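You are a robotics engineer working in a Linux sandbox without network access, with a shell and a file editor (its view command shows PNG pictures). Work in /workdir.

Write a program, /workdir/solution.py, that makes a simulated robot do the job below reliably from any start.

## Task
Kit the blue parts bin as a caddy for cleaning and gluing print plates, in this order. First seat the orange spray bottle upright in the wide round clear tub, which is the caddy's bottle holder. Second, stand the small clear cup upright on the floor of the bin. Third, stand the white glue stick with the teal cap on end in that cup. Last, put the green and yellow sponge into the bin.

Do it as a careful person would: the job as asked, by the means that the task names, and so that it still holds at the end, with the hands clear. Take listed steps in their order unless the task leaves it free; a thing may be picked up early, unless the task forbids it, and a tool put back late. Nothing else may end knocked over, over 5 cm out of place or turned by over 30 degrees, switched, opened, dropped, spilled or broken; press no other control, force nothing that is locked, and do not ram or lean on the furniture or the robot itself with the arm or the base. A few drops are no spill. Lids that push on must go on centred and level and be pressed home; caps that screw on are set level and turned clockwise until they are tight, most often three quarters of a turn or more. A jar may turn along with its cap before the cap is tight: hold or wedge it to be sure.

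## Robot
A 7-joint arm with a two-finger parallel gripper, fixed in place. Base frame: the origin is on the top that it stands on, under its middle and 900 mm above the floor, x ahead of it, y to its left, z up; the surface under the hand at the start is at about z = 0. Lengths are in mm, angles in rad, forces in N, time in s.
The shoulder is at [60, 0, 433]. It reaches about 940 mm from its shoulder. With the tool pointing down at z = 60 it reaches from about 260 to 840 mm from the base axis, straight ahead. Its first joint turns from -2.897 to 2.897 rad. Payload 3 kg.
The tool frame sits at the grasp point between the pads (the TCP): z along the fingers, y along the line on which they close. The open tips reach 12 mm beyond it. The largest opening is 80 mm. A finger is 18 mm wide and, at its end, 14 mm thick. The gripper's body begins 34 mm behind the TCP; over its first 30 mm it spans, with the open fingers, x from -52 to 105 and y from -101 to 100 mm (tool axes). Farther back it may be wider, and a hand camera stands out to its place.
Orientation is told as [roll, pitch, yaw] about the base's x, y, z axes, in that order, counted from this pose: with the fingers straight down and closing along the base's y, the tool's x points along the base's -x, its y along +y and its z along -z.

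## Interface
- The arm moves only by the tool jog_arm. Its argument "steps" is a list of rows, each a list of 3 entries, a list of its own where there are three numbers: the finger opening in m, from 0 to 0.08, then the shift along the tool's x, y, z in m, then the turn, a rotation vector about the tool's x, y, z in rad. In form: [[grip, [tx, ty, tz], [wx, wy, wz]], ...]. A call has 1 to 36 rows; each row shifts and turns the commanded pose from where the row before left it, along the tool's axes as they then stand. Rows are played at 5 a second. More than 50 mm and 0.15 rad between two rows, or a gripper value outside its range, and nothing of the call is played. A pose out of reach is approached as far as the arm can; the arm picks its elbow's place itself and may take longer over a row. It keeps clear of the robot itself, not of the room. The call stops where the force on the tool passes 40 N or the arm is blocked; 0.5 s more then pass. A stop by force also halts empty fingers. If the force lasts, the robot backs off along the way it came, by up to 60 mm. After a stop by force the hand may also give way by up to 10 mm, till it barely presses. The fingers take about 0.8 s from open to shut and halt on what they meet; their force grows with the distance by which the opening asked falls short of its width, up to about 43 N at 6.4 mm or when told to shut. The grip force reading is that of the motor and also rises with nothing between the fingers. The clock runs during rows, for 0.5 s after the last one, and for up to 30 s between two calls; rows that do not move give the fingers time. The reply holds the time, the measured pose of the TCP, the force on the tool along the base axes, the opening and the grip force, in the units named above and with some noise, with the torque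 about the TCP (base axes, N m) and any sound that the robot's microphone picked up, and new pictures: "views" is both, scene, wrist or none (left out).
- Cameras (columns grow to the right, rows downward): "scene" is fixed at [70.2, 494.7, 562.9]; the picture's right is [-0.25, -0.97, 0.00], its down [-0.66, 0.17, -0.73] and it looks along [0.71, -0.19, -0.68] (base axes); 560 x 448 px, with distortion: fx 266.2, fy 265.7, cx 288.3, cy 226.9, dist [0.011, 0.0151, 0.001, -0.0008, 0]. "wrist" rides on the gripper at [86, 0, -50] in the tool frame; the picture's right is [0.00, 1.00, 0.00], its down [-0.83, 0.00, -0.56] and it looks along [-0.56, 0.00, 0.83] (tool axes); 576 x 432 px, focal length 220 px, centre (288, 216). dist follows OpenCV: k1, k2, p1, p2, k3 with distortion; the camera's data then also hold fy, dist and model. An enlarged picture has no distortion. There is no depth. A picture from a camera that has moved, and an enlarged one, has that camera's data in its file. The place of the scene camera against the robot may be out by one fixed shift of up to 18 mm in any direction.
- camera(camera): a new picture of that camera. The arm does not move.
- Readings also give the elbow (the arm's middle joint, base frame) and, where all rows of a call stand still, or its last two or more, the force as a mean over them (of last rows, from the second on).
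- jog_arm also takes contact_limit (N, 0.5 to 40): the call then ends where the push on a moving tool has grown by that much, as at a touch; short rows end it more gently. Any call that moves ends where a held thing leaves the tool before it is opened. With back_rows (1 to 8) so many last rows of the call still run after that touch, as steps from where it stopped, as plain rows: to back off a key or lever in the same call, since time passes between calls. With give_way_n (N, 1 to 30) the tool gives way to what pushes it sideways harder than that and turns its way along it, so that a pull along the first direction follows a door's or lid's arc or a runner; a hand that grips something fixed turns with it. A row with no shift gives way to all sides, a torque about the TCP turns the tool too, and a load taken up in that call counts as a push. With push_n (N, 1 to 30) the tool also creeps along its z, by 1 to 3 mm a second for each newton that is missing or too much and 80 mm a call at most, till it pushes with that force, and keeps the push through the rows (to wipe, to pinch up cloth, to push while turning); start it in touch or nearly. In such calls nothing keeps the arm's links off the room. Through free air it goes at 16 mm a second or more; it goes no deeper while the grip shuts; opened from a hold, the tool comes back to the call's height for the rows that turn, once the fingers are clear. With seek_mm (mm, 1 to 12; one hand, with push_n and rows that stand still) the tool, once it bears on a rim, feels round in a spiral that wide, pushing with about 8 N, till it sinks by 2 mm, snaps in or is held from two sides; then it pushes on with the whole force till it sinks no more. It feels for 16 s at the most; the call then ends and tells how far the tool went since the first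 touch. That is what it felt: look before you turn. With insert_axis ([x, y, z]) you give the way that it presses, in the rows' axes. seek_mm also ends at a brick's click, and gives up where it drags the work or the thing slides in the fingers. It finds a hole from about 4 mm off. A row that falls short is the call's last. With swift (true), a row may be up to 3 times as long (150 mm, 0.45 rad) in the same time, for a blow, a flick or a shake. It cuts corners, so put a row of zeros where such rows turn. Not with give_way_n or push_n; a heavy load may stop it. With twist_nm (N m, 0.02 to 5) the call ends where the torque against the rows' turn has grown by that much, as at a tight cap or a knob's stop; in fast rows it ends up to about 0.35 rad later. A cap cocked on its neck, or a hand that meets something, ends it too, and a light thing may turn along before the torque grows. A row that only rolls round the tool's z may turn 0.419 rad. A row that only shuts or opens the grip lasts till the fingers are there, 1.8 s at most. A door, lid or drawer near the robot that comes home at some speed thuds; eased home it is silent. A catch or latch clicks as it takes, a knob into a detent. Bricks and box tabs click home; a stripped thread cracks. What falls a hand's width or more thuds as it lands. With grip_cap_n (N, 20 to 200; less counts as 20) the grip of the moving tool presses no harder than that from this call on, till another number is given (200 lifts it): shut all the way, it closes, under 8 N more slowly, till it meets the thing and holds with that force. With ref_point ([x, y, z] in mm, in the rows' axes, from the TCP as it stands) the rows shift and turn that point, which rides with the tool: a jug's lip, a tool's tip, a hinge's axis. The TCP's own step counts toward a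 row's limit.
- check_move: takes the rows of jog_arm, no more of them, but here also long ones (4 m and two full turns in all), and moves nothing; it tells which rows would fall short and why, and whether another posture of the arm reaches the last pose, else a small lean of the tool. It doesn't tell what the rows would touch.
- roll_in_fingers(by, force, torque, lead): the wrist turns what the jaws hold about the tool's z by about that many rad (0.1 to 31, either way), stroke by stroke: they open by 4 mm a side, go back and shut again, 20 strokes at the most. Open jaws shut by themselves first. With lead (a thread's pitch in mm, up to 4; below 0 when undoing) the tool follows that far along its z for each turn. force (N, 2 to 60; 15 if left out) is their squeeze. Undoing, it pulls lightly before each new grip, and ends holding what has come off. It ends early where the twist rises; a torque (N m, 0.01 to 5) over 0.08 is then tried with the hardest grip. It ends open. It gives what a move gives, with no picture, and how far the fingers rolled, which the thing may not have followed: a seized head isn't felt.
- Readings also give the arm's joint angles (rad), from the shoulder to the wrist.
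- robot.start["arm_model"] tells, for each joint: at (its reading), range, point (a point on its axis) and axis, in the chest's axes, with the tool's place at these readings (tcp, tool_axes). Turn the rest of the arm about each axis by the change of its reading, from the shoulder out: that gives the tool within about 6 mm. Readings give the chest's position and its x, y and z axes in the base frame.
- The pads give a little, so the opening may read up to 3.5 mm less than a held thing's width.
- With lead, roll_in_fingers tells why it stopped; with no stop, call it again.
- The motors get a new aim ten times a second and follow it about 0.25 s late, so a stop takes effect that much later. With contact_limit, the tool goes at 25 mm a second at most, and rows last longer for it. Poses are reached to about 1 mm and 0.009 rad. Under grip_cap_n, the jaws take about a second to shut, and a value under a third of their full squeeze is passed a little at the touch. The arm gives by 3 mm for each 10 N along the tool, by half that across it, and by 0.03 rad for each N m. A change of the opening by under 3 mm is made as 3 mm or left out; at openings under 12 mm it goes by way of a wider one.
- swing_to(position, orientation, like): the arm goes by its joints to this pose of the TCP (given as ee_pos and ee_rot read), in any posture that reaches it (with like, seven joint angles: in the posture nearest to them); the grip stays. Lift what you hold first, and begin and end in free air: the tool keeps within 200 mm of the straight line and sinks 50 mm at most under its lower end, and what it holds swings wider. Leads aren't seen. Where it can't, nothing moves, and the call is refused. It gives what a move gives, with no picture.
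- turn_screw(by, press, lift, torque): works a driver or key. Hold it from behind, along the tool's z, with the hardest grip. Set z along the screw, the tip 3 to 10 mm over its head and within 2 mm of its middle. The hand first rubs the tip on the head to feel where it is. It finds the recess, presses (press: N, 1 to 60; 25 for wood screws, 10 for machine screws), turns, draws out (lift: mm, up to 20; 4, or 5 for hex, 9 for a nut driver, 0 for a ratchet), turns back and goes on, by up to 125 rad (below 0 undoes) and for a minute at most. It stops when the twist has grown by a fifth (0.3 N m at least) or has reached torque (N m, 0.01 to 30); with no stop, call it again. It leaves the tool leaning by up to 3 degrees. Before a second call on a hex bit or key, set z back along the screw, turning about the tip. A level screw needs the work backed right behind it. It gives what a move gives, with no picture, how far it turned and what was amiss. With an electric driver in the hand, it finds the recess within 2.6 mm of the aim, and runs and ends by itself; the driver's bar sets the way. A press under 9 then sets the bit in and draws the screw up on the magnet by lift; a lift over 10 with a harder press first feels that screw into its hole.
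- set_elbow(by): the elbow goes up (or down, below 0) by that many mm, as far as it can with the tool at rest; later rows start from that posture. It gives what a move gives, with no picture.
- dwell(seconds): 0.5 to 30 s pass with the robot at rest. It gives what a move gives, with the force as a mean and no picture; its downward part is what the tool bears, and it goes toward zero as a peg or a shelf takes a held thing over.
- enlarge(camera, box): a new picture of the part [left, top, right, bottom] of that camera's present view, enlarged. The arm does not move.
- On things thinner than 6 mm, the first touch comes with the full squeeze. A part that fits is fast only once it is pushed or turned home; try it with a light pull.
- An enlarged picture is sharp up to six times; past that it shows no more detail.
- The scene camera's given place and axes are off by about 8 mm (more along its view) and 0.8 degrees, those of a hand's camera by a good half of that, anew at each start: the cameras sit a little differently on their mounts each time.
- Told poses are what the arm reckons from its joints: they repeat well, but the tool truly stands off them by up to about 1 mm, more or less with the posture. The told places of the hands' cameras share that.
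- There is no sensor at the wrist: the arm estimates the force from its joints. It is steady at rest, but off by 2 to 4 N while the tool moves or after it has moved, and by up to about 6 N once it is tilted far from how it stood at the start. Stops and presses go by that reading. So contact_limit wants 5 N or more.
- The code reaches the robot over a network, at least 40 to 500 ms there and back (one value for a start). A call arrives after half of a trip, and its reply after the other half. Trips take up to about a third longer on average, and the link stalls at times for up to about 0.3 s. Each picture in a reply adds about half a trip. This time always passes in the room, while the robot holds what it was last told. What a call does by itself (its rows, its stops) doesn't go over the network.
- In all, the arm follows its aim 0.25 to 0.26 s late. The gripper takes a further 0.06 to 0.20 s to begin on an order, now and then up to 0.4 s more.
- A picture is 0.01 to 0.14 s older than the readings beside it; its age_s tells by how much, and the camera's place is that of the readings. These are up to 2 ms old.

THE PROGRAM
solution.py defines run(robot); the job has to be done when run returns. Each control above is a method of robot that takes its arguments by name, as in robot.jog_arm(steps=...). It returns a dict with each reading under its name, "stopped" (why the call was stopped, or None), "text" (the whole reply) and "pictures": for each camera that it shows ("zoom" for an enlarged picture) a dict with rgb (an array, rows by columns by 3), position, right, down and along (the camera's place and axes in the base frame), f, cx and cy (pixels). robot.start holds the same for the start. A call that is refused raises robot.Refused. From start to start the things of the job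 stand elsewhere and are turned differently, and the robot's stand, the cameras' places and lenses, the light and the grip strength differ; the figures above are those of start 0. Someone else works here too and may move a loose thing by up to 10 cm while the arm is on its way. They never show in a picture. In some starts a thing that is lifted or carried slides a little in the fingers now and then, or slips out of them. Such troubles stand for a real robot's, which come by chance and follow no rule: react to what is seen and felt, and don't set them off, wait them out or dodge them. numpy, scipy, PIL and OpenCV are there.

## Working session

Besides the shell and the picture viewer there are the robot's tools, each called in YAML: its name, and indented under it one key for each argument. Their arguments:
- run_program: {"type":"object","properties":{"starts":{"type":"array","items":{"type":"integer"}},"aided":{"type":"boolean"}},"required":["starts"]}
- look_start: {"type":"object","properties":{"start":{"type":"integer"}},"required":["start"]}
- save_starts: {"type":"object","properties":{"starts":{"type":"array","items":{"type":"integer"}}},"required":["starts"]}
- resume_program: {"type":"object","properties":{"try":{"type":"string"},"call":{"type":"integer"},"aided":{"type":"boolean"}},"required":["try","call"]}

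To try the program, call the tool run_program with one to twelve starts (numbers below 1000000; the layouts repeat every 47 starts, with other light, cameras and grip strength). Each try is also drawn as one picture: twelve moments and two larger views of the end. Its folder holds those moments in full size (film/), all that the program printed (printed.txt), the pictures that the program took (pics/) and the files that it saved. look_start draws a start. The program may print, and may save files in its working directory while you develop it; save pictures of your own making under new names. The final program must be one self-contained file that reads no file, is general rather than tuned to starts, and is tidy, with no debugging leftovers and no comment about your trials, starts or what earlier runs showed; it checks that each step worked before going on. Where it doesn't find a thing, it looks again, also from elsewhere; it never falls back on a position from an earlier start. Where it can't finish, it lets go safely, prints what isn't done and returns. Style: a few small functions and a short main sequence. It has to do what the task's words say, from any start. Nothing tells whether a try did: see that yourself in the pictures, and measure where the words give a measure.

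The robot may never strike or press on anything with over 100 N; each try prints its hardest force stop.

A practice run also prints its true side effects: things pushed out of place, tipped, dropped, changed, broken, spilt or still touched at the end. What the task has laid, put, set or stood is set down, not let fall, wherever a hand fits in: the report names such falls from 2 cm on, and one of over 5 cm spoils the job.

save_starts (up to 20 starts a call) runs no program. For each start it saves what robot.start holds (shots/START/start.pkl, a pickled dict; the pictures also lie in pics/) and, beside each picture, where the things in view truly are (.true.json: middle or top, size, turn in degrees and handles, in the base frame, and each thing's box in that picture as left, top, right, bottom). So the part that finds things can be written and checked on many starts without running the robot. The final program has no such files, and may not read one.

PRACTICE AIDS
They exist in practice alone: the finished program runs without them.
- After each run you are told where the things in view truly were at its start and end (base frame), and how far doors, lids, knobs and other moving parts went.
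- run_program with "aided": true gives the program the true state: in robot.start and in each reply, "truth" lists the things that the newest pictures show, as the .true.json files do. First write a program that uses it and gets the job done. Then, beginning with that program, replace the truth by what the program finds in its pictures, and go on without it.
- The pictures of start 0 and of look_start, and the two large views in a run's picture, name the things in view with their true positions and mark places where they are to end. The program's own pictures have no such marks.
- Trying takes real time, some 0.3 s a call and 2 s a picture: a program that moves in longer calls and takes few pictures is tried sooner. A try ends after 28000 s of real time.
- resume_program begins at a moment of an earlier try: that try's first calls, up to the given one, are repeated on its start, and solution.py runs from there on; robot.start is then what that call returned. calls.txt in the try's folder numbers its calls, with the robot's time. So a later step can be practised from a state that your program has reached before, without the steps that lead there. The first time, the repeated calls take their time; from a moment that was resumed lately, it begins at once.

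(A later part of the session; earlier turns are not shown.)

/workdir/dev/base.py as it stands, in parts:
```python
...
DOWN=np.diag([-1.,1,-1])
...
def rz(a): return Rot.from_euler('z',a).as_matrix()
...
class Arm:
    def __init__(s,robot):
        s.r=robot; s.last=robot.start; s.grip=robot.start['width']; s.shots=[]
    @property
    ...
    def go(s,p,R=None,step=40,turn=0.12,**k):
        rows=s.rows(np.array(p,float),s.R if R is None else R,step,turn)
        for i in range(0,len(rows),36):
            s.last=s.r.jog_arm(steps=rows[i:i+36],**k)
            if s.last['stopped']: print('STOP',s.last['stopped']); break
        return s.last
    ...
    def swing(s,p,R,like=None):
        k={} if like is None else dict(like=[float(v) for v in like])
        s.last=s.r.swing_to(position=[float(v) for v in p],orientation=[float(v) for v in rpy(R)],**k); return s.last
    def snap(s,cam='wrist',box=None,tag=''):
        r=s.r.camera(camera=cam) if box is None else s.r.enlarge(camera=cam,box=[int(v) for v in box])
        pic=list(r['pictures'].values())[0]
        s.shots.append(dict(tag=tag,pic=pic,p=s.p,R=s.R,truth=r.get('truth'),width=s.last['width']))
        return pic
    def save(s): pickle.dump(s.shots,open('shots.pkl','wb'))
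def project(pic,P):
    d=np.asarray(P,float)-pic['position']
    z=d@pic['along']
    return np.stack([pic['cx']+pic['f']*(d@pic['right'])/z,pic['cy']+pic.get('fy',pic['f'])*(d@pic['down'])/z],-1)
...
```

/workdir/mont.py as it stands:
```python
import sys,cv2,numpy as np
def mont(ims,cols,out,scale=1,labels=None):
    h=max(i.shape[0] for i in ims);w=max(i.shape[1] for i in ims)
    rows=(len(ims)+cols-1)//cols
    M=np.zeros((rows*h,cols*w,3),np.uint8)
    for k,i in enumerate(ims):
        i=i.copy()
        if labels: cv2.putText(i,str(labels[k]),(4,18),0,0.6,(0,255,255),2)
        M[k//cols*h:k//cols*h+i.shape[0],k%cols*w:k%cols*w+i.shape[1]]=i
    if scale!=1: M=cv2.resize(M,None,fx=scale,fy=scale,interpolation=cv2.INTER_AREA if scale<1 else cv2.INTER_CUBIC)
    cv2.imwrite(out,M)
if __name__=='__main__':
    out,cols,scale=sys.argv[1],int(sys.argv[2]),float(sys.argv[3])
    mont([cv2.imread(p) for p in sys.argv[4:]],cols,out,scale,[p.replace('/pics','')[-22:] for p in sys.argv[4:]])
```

View /workdir/v/a.png

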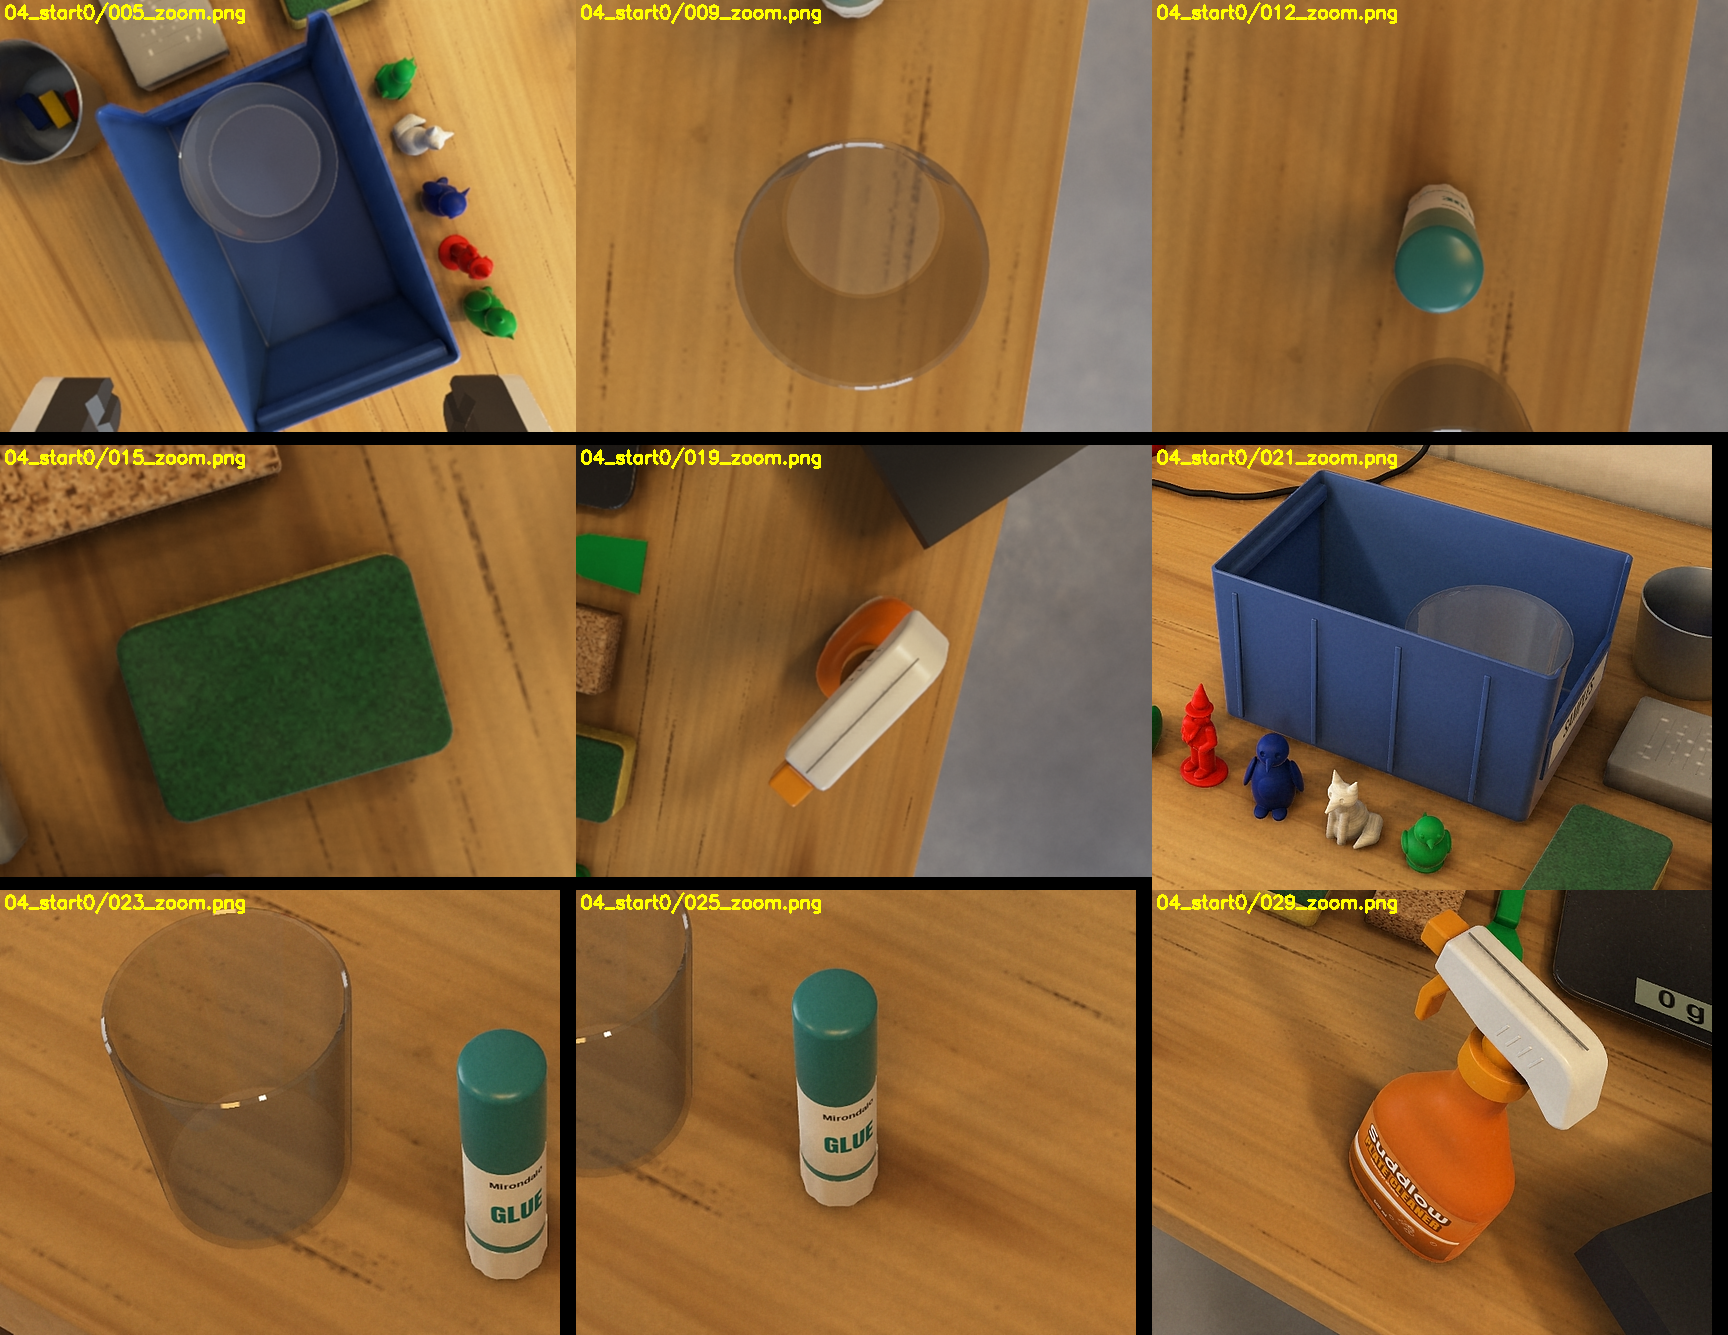

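```bash
cd /workdir; cat > dev/e2.py <<'E'
def zoom_on(a,P,size,cam='wrist',tag=''):
    pic=a.snap(cam,tag=tag)
    u,v=project(pic,P); d=(np.array(P)-pic['position'])@pic['along']; h=size/2*pic['f']/d
    box=[max(0,u-h*4/3),max(0,v-h),min(pic['rgb'].shape[1],u+h*4/3),min(pic['rgb'].shape[0],v+h)]
    a.snap(cam,box,tag=tag+'z')
def run(robot):
    a=Arm(robot)
    T={t['name']:t for t in robot.start['truth']}
    sc=robot.start['pictures']['scene']; C=sc['position']; print(C,sc['along'])
    P=np.array([520.,-20,400])
    a.go(P,DOWN)
    v=C-P; az=np.arctan2(v[1],v[0])
    for k,yaw in enumerate([az-np.pi/2,az-np.pi,az]):
        yaw=(yaw+1.5)%(2*np.pi)-1.5
        try: a.swing(P,rz(yaw)@DOWN)
        except Exception as e: print(e); continue
        print(a.p,a.last['ee_rot'],a.last['joint angles'])
        zoom_on(a,P+[0,0,110],330,'scene',tag=f'hand{k}')
        zoom_on(a,P+[0,0,30],160,'scene',tag=f'fing{k}')
    a.swing(P,DOWN)
    for nm,size in [('alcohol spray bottle',280),('rinsing cup',130),('parts bin',250)]:
        Q=np.array(T[nm]['centre'])
        zoom_on(a,Q,size,'scene',tag=nm)
    a.save()
E
cat dev/base.py dev/e2.py > solution.py; python3 - <<'E'
import pickle,numpy as np
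for s in range(47):
    st=pickle.load(open(f'/workdir/shots/{s}/start.pkl','rb')); c=st['pictures']['scene'];w=st['pictures']['wrist']
    print(s,c['position'].round(),c['along'].round(2),c['f'],w['f'],w['cx'],w['cy'],w.get('dist'),st['chest position'],st['arm_model']['point'][0], st['ee_rot'])
E
```

```text
0 [ 70. 495. 563.] [ 0.71 -0.19 -0.68] 266.2 220.4 288.0 216.0 None [0.0, 0.0, 433.1] [60.0, 0.0, 0.0] [0.002, 0.0, 0.0]
1 [ 67. 633. 567.] [ 0.61 -0.6  -0.53] 216.3 220.4 288.0 216.0 None [-0.0, 0.1, 432.8] [60.0, 0.0, 0.0] [-0.002, 0.0, 0.0]
2 [239. 490. 564.] [ 0.66 -0.37 -0.66] 219.1 220.4 288.0 216.0 None [0.1, 0.1, 433.0] [60.0, 0.0, 0.0] [0.0, 0.002, 0.0]
3 [ 392. -642.  716.] [-0.29  0.26 -0.92] 276.2 220.4 288.0 216.0 None [-0.1, -0.0, 433.1] [60.0, 0.0, 0.0] [0.0, 0.0, 0.0]
4 [ 71. 495. 563.] [ 0.72 -0.17 -0.67] 224.4 220.4 288.0 216.0 None [-0.1, 0.1, 433.0] [60.0, 0.0, 0.0] [0.002, 0.0, 0.0]
5 [ 64. 482. 725.] [ 0.49 -0.62 -0.6 ] 278.3 220.4 288.0 216.0 None [-0.0, -0.1, 433.2] [60.0, 0.0, 0.0] [0.0, 0.0, 0.0]
6 [ 397. -485.  718.] [-0.12  0.54 -0.83] 272.2 220.4 288.0 216.0 None [0.1, 0.0, 433.0] [60.0, 0.0, 0.0] [0.001, 0.0, 0.0]
7 [ 239. -491.  723.] [ 0.65  0.31 -0.69] 227.8 220.4 288.0 216.0 None [-0.1, 0.1, 433.1] [60.0, 0.0, 0.0] [0.0, 0.0, -0.002]
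8 [ 74. 495. 568.] [ 0.85 -0.17 -0.5 ] 223.0 220.4 288.0 216.0 None [0.1, -0.1, 433.3] [60.0, 0.0, 0.0] [0.002, 0.0, -0.003]
9 [220. 486. 718.] [ 0.02 -0.49 -0.87] 202.6 220.4 288.0 216.0 None [0.2, -0.2, 433.0] [60.0, 0.0, 0.0] [0.0, 0.0, 0.0]
10 [ 71. 494. 564.] [ 0.75 -0.2  -0.63] 277.1 220.4 288.0 216.0 None [-0.1, 0.1, 433.2] [60.0, 0.0, 0.0] [0.0, 0.0, 0.0]
11 [ 412. -485.  722.] [ 0.41  0.54 -0.73] 283.9 220.4 288.0 216.0 None [0.2, 0.1, 433.1] [60.0, 0.0, 0.0] [0.0, 0.0, 0.0]
12 [234. 481. 725.] [ 0.49 -0.66 -0.58] 207.1 220.4 288.0 216.0 None [-0.1, -0.0, 433.0] [60.0, 0.0, 0.0] [0.0, 0.0, 0.0]
13 [  56. -474.  731.] [ 0.21  0.9  -0.37] 256.6 220.4 288.0 216.0 None [-0.1, -0.0, 433.0] [60.0, 0.0, 0.0] [0.0, 0.0, 0.0]
14 [ 66. 483. 725.] [ 0.55 -0.58 -0.6 ] 235.0 220.4 288.0 216.0 None [-0.1, -0.1, 432.9] [60.0, 0.0, 0.0] [0.0, 0.0, 0.0]
15 [ 231. -640.  718.] [ 0.39  0.36 -0.85] 204.8 220.4 288.0 216.0 None [0.1, -0.1, 433.1] [60.0, 0.0, 0.0] [0.0, 0.0, 0.0]
16 [ 219. -474.  730.] [-0.05  0.91 -0.41] 255.1 220.4 288.0 216.0 None [-0.0, -0.0, 433.0] [60.0, 0.0, 0.0] [0.0, 0.0, 0.0]
17 [405. 477. 566.] [ 0.18 -0.8  -0.57] 247.3 220.4 288.0 216.0 None [0.0, -0.1, 432.9] [60.0, 0.0, 0.0] [0.0, -0.002, 0.0]
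18 [ 71. 640. 565.] [ 0.72 -0.34 -0.61] 261.0 220.4 288.0 216.0 None [0.0, -0.2, 433.1] [60.0, 0.0, 0.0] [0.0, 0.0, 0.0]
19 [230. 481. 563.] [ 0.35 -0.68 -0.65] 197.3 220.4 288.0 216.0 None [-0.1, -0.1, 433.0] [60.0, 0.0, 0.0] [0.0, 0.0, -0.001]
20 [  65. -632.  727.] [ 0.53  0.64 -0.55] 230.8 220.4 288.0 216.0 None [-0.0, -0.1, 433.0] [60.0, 0.0, 0.0] [0.0, 0.002, 0.0]
21 [ 239. -489.  723.] [ 0.65  0.38 -0.65] 249.4 220.4 288.0 216.0 None [-0.1, 0.1, 433.2] [60.0, 0.0, 0.0] [0.0, 0.0, 0.0]
22 [397. 634. 719.] [-0.1  -0.58 -0.81] 259.5 220.4 288.0 216.0 None [-0.1, 0.0, 433.0] [60.0, 0.0, 0.0] [0.002, -0.002, 0.0]
23 [ 65. 629. 569.] [ 0.51 -0.73 -0.46] 233.1 220.4 288.0 216.0 None [-0.0, 0.0, 433.0] [60.0, 0.0, 0.0] [0.0, 0.0, 0.0]
24 [  69. -649.  721.] [ 0.67  0.03 -0.74] 247.2 220.4 288.0 216.0 None [-0.1, -0.1, 433.1] [60.0, 0.0, 0.0] [0.0, 0.0, -0.002]
25 [236. 494. 720.] [ 0.57 -0.19 -0.8 ] 261.3 220.4 288.0 216.0 None [0.1, 0.0, 432.8] [60.0, 0.0, 0.0] [0.0, 0.0, 0.002]
26 [  63. -477.  731.] [ 0.47  0.8  -0.38] 284.9 220.4 288.0 216.0 None [-0.1, 0.1, 433.0] [60.0, 0.0, 0.0] [0.0, 0.002, -0.002]
27 [  62. -627.  730.] [ 0.42  0.81 -0.42] 212.8 220.4 288.0 216.0 None [0.1, -0.0, 433.1] [60.0, 0.0, 0.0] [0.0, 0.0, 0.0]
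28 [ 70. 494. 723.] [ 0.7  -0.19 -0.69] 286.1 220.4 288.0 216.0 None [0.1, -0.0, 433.2] [60.0, 0.0, 0.0] [0.0, 0.0, 0.0]
29 [ 68. 643. 721.] [ 0.62 -0.26 -0.74] 270.4 220.4 288.0 216.0 None [0.1, 0.1, 433.0] [60.0, 0.0, 0.0] [0.002, 0.004, -0.005]
30 [ 234. -483.  724.] [ 0.49  0.59 -0.64] 213.0 220.4 288.0 216.0 None [-0.0, 0.1, 432.9] [60.0, 0.0, 0.0] [0.0, 0.0, 0.0]
31 [ 215. -478.  724.] [-0.17  0.76 -0.63] 252.3 220.4 288.0 216.0 None [-0.1, -0.1, 433.0] [60.0, 0.0, 0.0] [0.0, 0.0, 0.0]
32 [ 219. -475.  729.] [-0.05  0.89 -0.46] 271.2 220.4 288.0 216.0 None [-0.2, 0.1, 432.9] [60.0, 0.0, 0.0] [0.0, 0.002, 0.0]
33 [ 64. 493. 719.] [ 0.51 -0.24 -0.83] 260.9 220.4 288.0 216.0 None [0.1, 0.1, 432.9] [60.0, 0.0, 0.0] [0.0, 0.0, 0.0]
34 [ 70. 501. 722.] [ 0.7   0.02 -0.72] 241.8 220.4 288.0 216.0 None [-0.0, -0.1, 433.1] [60.0, 0.0, 0.0] [-0.002, 0.002, 0.0]
35 [222. 638. 716.] [ 0.07 -0.44 -0.9 ] 266.3 220.4 288.0 216.0 None [-0.1, -0.1, 432.8] [60.0, 0.0, 0.0] [-0.002, 0.0, 0.0]
36 [ 72. 491. 566.] [ 0.76 -0.31 -0.57] 294.0 220.4 288.0 216.0 None [0.1, 0.1, 433.0] [60.0, 0.0, 0.0] [0.0, 0.0, 0.0]
37 [  61. -484.  721.] [ 0.39  0.55 -0.73] 231.4 220.4 288.0 216.0 None [0.0, 0.0, 432.9] [60.0, 0.0, 0.0] [0.0, 0.0, 0.0]
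38 [ 236. -485.  724.] [ 0.55  0.53 -0.64] 291.8 220.4 288.0 216.0 None [-0.1, -0.0, 433.1] [60.0, 0.0, 0.0] [0.0, -0.002, -0.002]
39 [ 215. -476.  727.] [-0.18  0.83 -0.54] 231.2 220.4 288.0 216.0 None [-0.1, 0.0, 432.9] [60.0, 0.0, 0.0] [0.0, 0.0, 0.0]
40 [230. 484. 720.] [ 0.34 -0.56 -0.76] 259.7 220.4 288.0 216.0 None [-0.1, 0.2, 433.1] [60.0, 0.0, 0.0] [-0.002, 0.002, 0.002]
41 [ 409. -482.  722.] [ 0.33  0.63 -0.7 ] 250.0 220.4 288.0 216.0 None [-0.1, -0.0, 432.9] [60.0, 0.0, 0.0] [0.0, 0.0, -0.002]
42 [238. 489. 564.] [ 0.65 -0.4  -0.65] 255.5 220.4 288.0 216.0 None [-0.1, -0.1, 433.0] [60.0, 0.0, 0.0] [0.0, 0.0, 0.0]
43 [235. 488. 561.] [ 0.54 -0.43 -0.73] 206.3 220.4 288.0 216.0 None [-0.0, 0.0, 433.1] [60.0, 0.0, 0.0] [0.0, 0.0, 0.0]
44 [395. 637. 717.] [-0.18 -0.45 -0.87] 259.5 220.4 288.0 216.0 None [-0.0, -0.0, 432.9] [60.0, 0.0, 0.0] [0.0, 0.0, 0.0]
45 [ 233. -480.  726.] [ 0.45  0.69 -0.57] 226.4 220.4 288.0 216.0 None [-0.0, -0.0, 433.1] [60.0, 0.0, 0.0] [0.002, 0.0, -0.004]
46 [ 216. -475.  730.] [-0.14  0.89 -0.44] 218.8 220.4 288.0 216.0 None [0.1, -0.0, 433.0] [60.0, 0.0, 0.0] [0.0, 0.0, 0.0]
```

run_program:
  starts: [17]
  aided: true

```text
start 17: the program crashed; ended at 0 s after 1 calls; force stops 0; side effects: none; picture: runs/005_start17/film.png
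truly, at the start (base frame, mm): alcohol spray bottle middle [641.0, 100.0, 112.0], turned 27.0 degrees; sample tub middle [750.0, -250.0, 45.0], turned 180.0 degrees; rinsing cup middle [916.0, 82.0, 43.0], turned -34.0 degrees; glue stick middle [385.0, 62.0, 49.0], turned -9.0 degrees; sponge middle [446.0, -29.0, 16.0]; parts bin middle [800.0, -250.0, 63.0], turned -90.0 degrees; small spray bottle trigger middle [614.0, 86.0, 180.0], turned to -0.0 degrees (shut 0.0, open 20.0); sanding block middle [530.0, -170.0, 15.0], turned -92.0 degrees; plastic scraper middle [462.0, -175.0, 6.0], turned 180.0 degrees
truly, at the end (base frame, mm): alcohol spray bottle middle [641.0, 100.0, 112.0], turned 27.0 degrees; sample tub middle [750.0, -250.0, 45.0], turned 180.0 degrees; rinsing cup middle [916.0, 82.0, 43.0], turned -34.0 degrees; glue stick middle [385.0, 62.0, 49.0], turned -9.0 degrees; sponge middle [446.0, -29.0, 16.0]; parts bin middle [800.0, -250.0, 63.0], turned -90.0 degrees; small spray bottle trigger middle [614.0, 86.0, 180.0], turned to -0.0 degrees (shut 0.0, open 20.0); sanding block middle [530.0, -170.0, 15.0], turned -92.0 degrees; plastic scraper middle [462.0, -175.0, 6.0], turned 180.0 degrees
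truly, parts that move: small spray bottle trigger turns from 0 (shut) to 20 (open) degrees: -0 at the start, -0 to -0 on the way, -0 at the end
[405.2 477.3 565.9] [ 0.1828 -0.7975 -0.5749]
Traceback (most recent call last):
  File "solution.py", line 58, in run
    a.go(P,DOWN)
    ~~~~^^^^^^^^
  File "solution.py", line 28, in go
    s.last=s.r.jog_arm(steps=rows[i:i+36],**k)
           ~~~~~~~~~~~^^^^^^^^^^^^^^^^^^^^^^^^
Refused: 0.08009999999999999 is not a number from 0 to 0.08
```

```bash
cd /workdir; d=$(ls -d runs/*_start17|tail -1); python3 mont.py v/a.png 3 1 $d/pics/*_zoom.png
```

```text
[ WARN:0@0.008] global loadsave.cpp:275 findDecoder imread_('runs/005_start17/pics/*_zoom.png'): can't open/read file: check file path/integrity
Traceback (most recent call last):
  File "/workdir/mont.py", line 14, in <module>
    mont([cv2.imread(p) for p in sys.argv[4:]],cols,out,scale,[p.replace('/pics','')[-22:] for p in sys.argv[4:]])
    ~~~~^^^^^^^^^^^^^^^^^^^^^^^^^^^^^^^^^^^^^^^^^^^^^^^^^^^^^^^^^^^^^^^^^^^^^^^^^^^^^^^^^^^^^^^^^^^^^^^^^^^^^^^^^^
  File "/workdir/mont.py", line 3, in mont
    h=max(i.shape[0] for i in ims);w=max(i.shape[1] for i in ims)
  File "/workdir/mont.py", line 3, in <genexpr>
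    h=max(i.shape[0] for i in ims);w=max(i.shape[1] for i in ims)
          ^^^^^^^
AttributeError: 'NoneType' object has no attribute 'shape'
```

View /workdir/v/a.png

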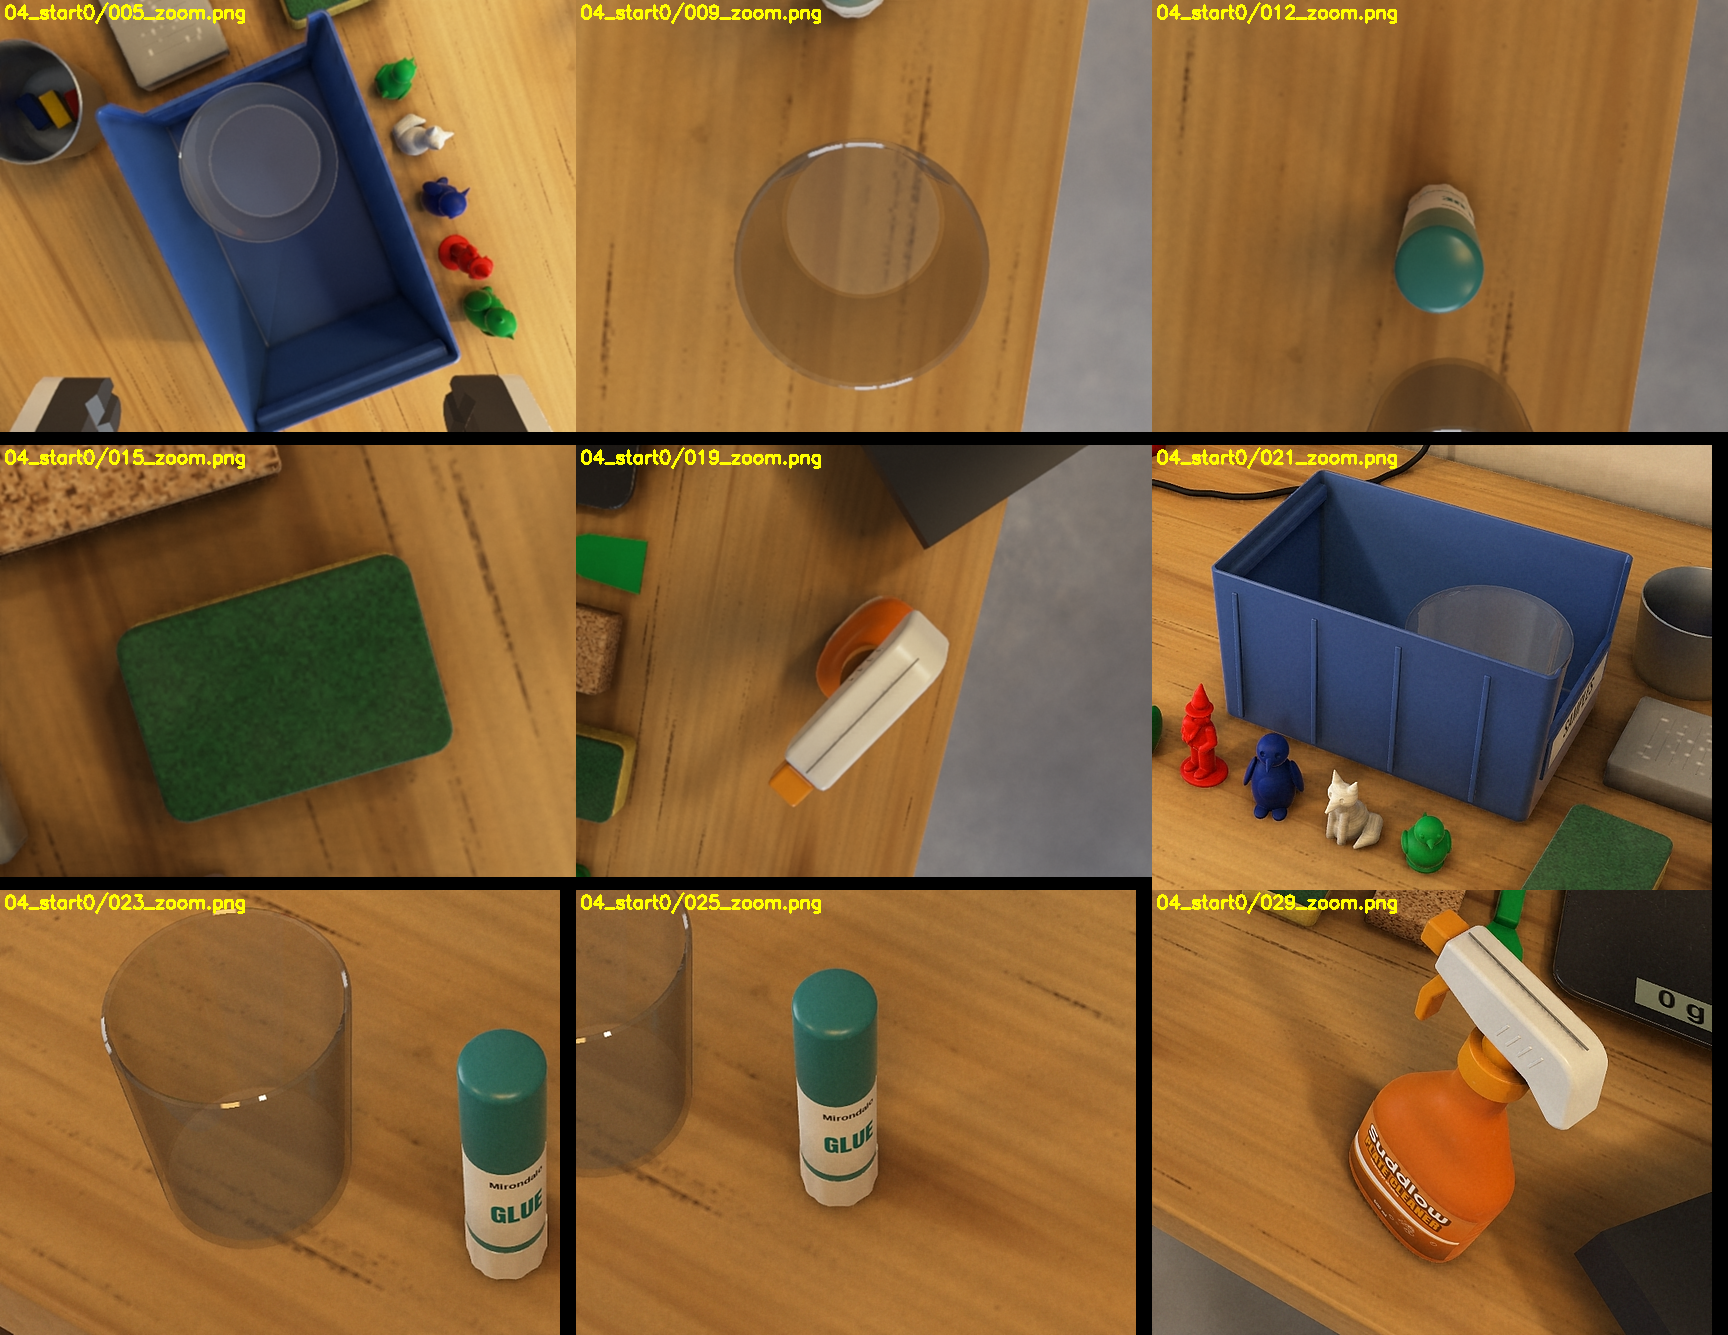

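```bash
cd /workdir; sed -i "s/s.grip=robot.start\['width'\]/s.grip=80./" dev/base.py; cat dev/base.py dev/e2.py > solution.py
```

```text
(no output)
```

run_program:
  starts: [17]
  aided: true

```text
start 17: the program ran to its end; ended at 14 s after 23 calls; force stops 0; side effects: none; picture: runs/006_start17/film.png
truly, at the start (base frame, mm): alcohol spray bottle middle [641.0, 100.0, 112.0], turned 27.0 degrees; sample tub middle [750.0, -250.0, 45.0], turned 180.0 degrees; rinsing cup middle [916.0, 82.0, 43.0], turned -34.0 degrees; glue stick middle [385.0, 62.0, 49.0], turned -9.0 degrees; sponge middle [446.0, -29.0, 16.0]; parts bin middle [800.0, -250.0, 63.0], turned -90.0 degrees; small spray bottle trigger middle [614.0, 86.0, 180.0], turned to -0.0 degrees (shut 0.0, open 20.0); sanding block middle [530.0, -170.0, 15.0], turned -92.0 degrees; plastic scraper middle [462.0, -175.0, 6.0], turned 180.0 degrees
truly, at the end (base frame, mm): alcohol spray bottle middle [641.0, 100.0, 112.0], turned 27.0 degrees; sample tub middle [750.0, -250.0, 45.0], turned 180.0 degrees; rinsing cup middle [916.0, 82.0, 43.0], turned -34.0 degrees; sample bin top [800.0, -250.0, 4.0], turned -90.0 degrees; glue stick middle [385.0, 62.0, 49.0], turned -9.0 degrees; sponge middle [446.0, -29.0, 16.0]; parts bin middle [800.0, -250.0, 63.0], turned -90.0 degrees; small spray bottle trigger middle [614.0, 86.0, 180.0], turned to -0.0 degrees (shut 0.0, open 20.0); sanding block middle [530.0, -170.0, 15.0], turned -92.0 degrees; plastic scraper middle [462.0, -175.0, 6.0], turned 180.0 degrees
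truly, parts that move: small spray bottle trigger turns from 0 (shut) to 20 (open) degrees: -0 at the start, -0 to -0 on the way, -0 at the end
[405.2 477.3 565.9] [ 0.1828 -0.7975 -0.5749]
[520.  -20.3 400.3] [0.0, -0.002, 0.227] [0.194, -0.23, -0.23, 2.405, -0.065, 0.96, -0.22]
[520.  -20.1 399.9] [0.004, -0.002, -1.346] [-0.436, -0.243, 0.38, 2.407, 0.108, 0.96, 1.218]
[520.  -20.4 400.1] [-0.003, 0.001, 1.796] [0.639, -0.286, -0.66, 2.403, -0.211, 0.972, -1.676]
```

```bash
cd /workdir; d=$(ls -d runs/*_start17|tail -1); python3 mont.py v/a.png 3 1 $d/pics/*_zoom.png
```

```text
(no output)
```

View /workdir/v/a.png

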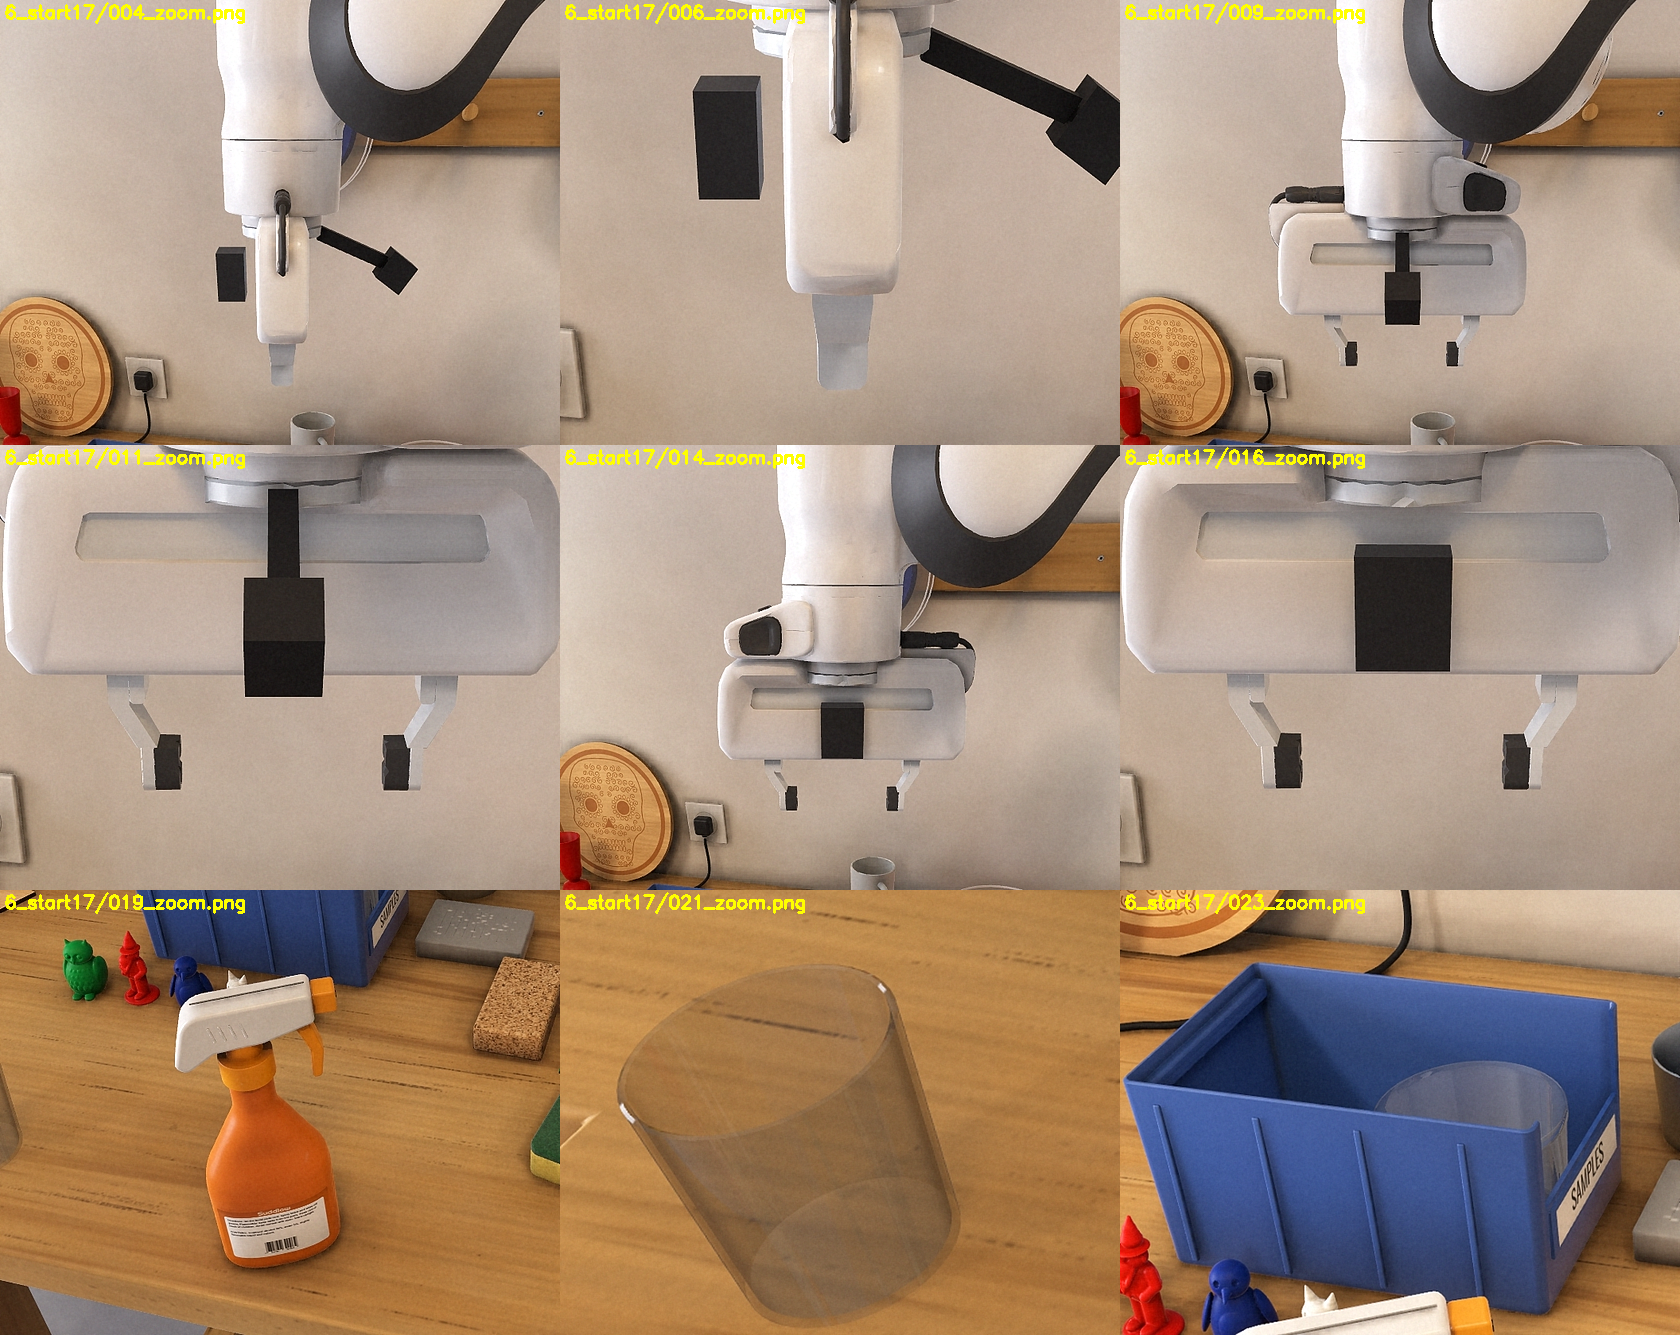

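```bash
cd /workdir; cat > meas.py <<'E'
import sys; sys.path.insert(0,'dev')
from base import *
from mont import mont
def rect(pic,O,U,V,ur,vr,s=3,grid=20):
    us=np.arange(ur[0],ur[1],1/s); vs=np.arange(vr[1],vr[0],-1/s)
    uu,vv=np.meshgrid(us,vs)
    P=np.array(O)+uu[...,None]*np.array(U)+vv[...,None]*np.array(V)
    m=project(pic,P).astype(np.float32)
    im=cv2.remap(pic['rgb'][...,::-1],m[...,0],m[...,1],cv2.INTER_CUBIC)
    ov=im.copy()
    for u in range(int(np.ceil(ur[0]/grid))*grid,int(ur[1]),grid):
        x=int((u-ur[0])*s); cv2.line(ov,(x,0),(x,im.shape[0]),(255,255,0),1); cv2.putText(im,str(u),(x+1,im.shape[0]-4),0,0.38,(0,0,255),1);cv2.putText(ov,str(u),(x+1,im.shape[0]-4),0,0.38,(0,0,255),1)
    for v in range(int(np.ceil(vr[0]/grid))*grid,int(vr[1]),grid):
        y=int((vr[1]-v)*s); cv2.line(ov,(0,y),(im.shape[1],y),(255,255,0),1); cv2.putText(im,str(v),(1,y-2),0,0.38,(0,0,255),1);cv2.putText(ov,str(v),(1,y-2),0,0.38,(0,0,255),1)
    return cv2.addWeighted(im,0.6,ov,0.4,0)
E
python3 - <<'E'
from meas import *
S=pickle.load(open('runs/006_start17/shots.pkl','rb')); D={s['tag']:s for s in S}
a=D['hand0z']; b=D['hand1z']
i1=rect(a['pic'],a['p'],a['R'][:,0],-a['R'][:,2],(-130,140),(-30,240))
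i2=rect(b['pic'],b['p'],b['R'][:,1],-b['R'][:,2],(-130,140),(-30,240))
c=D['alcohol spray bottlez']; y=np.radians(27)
i3=rect(c['pic'],[641,100,0],[-np.cos(y),-np.sin(y),0],[0,0,1],(-130,140),(-20,250))
c=D['parts binz']
i4=rect(c['pic'],[800,-250+73,0],[1,0,0],[0,0,1],(-130,140),(-40,230))
mont([i1,i2,i3,i4],2,'v/a.png')
E
```

```text
(no output)
```

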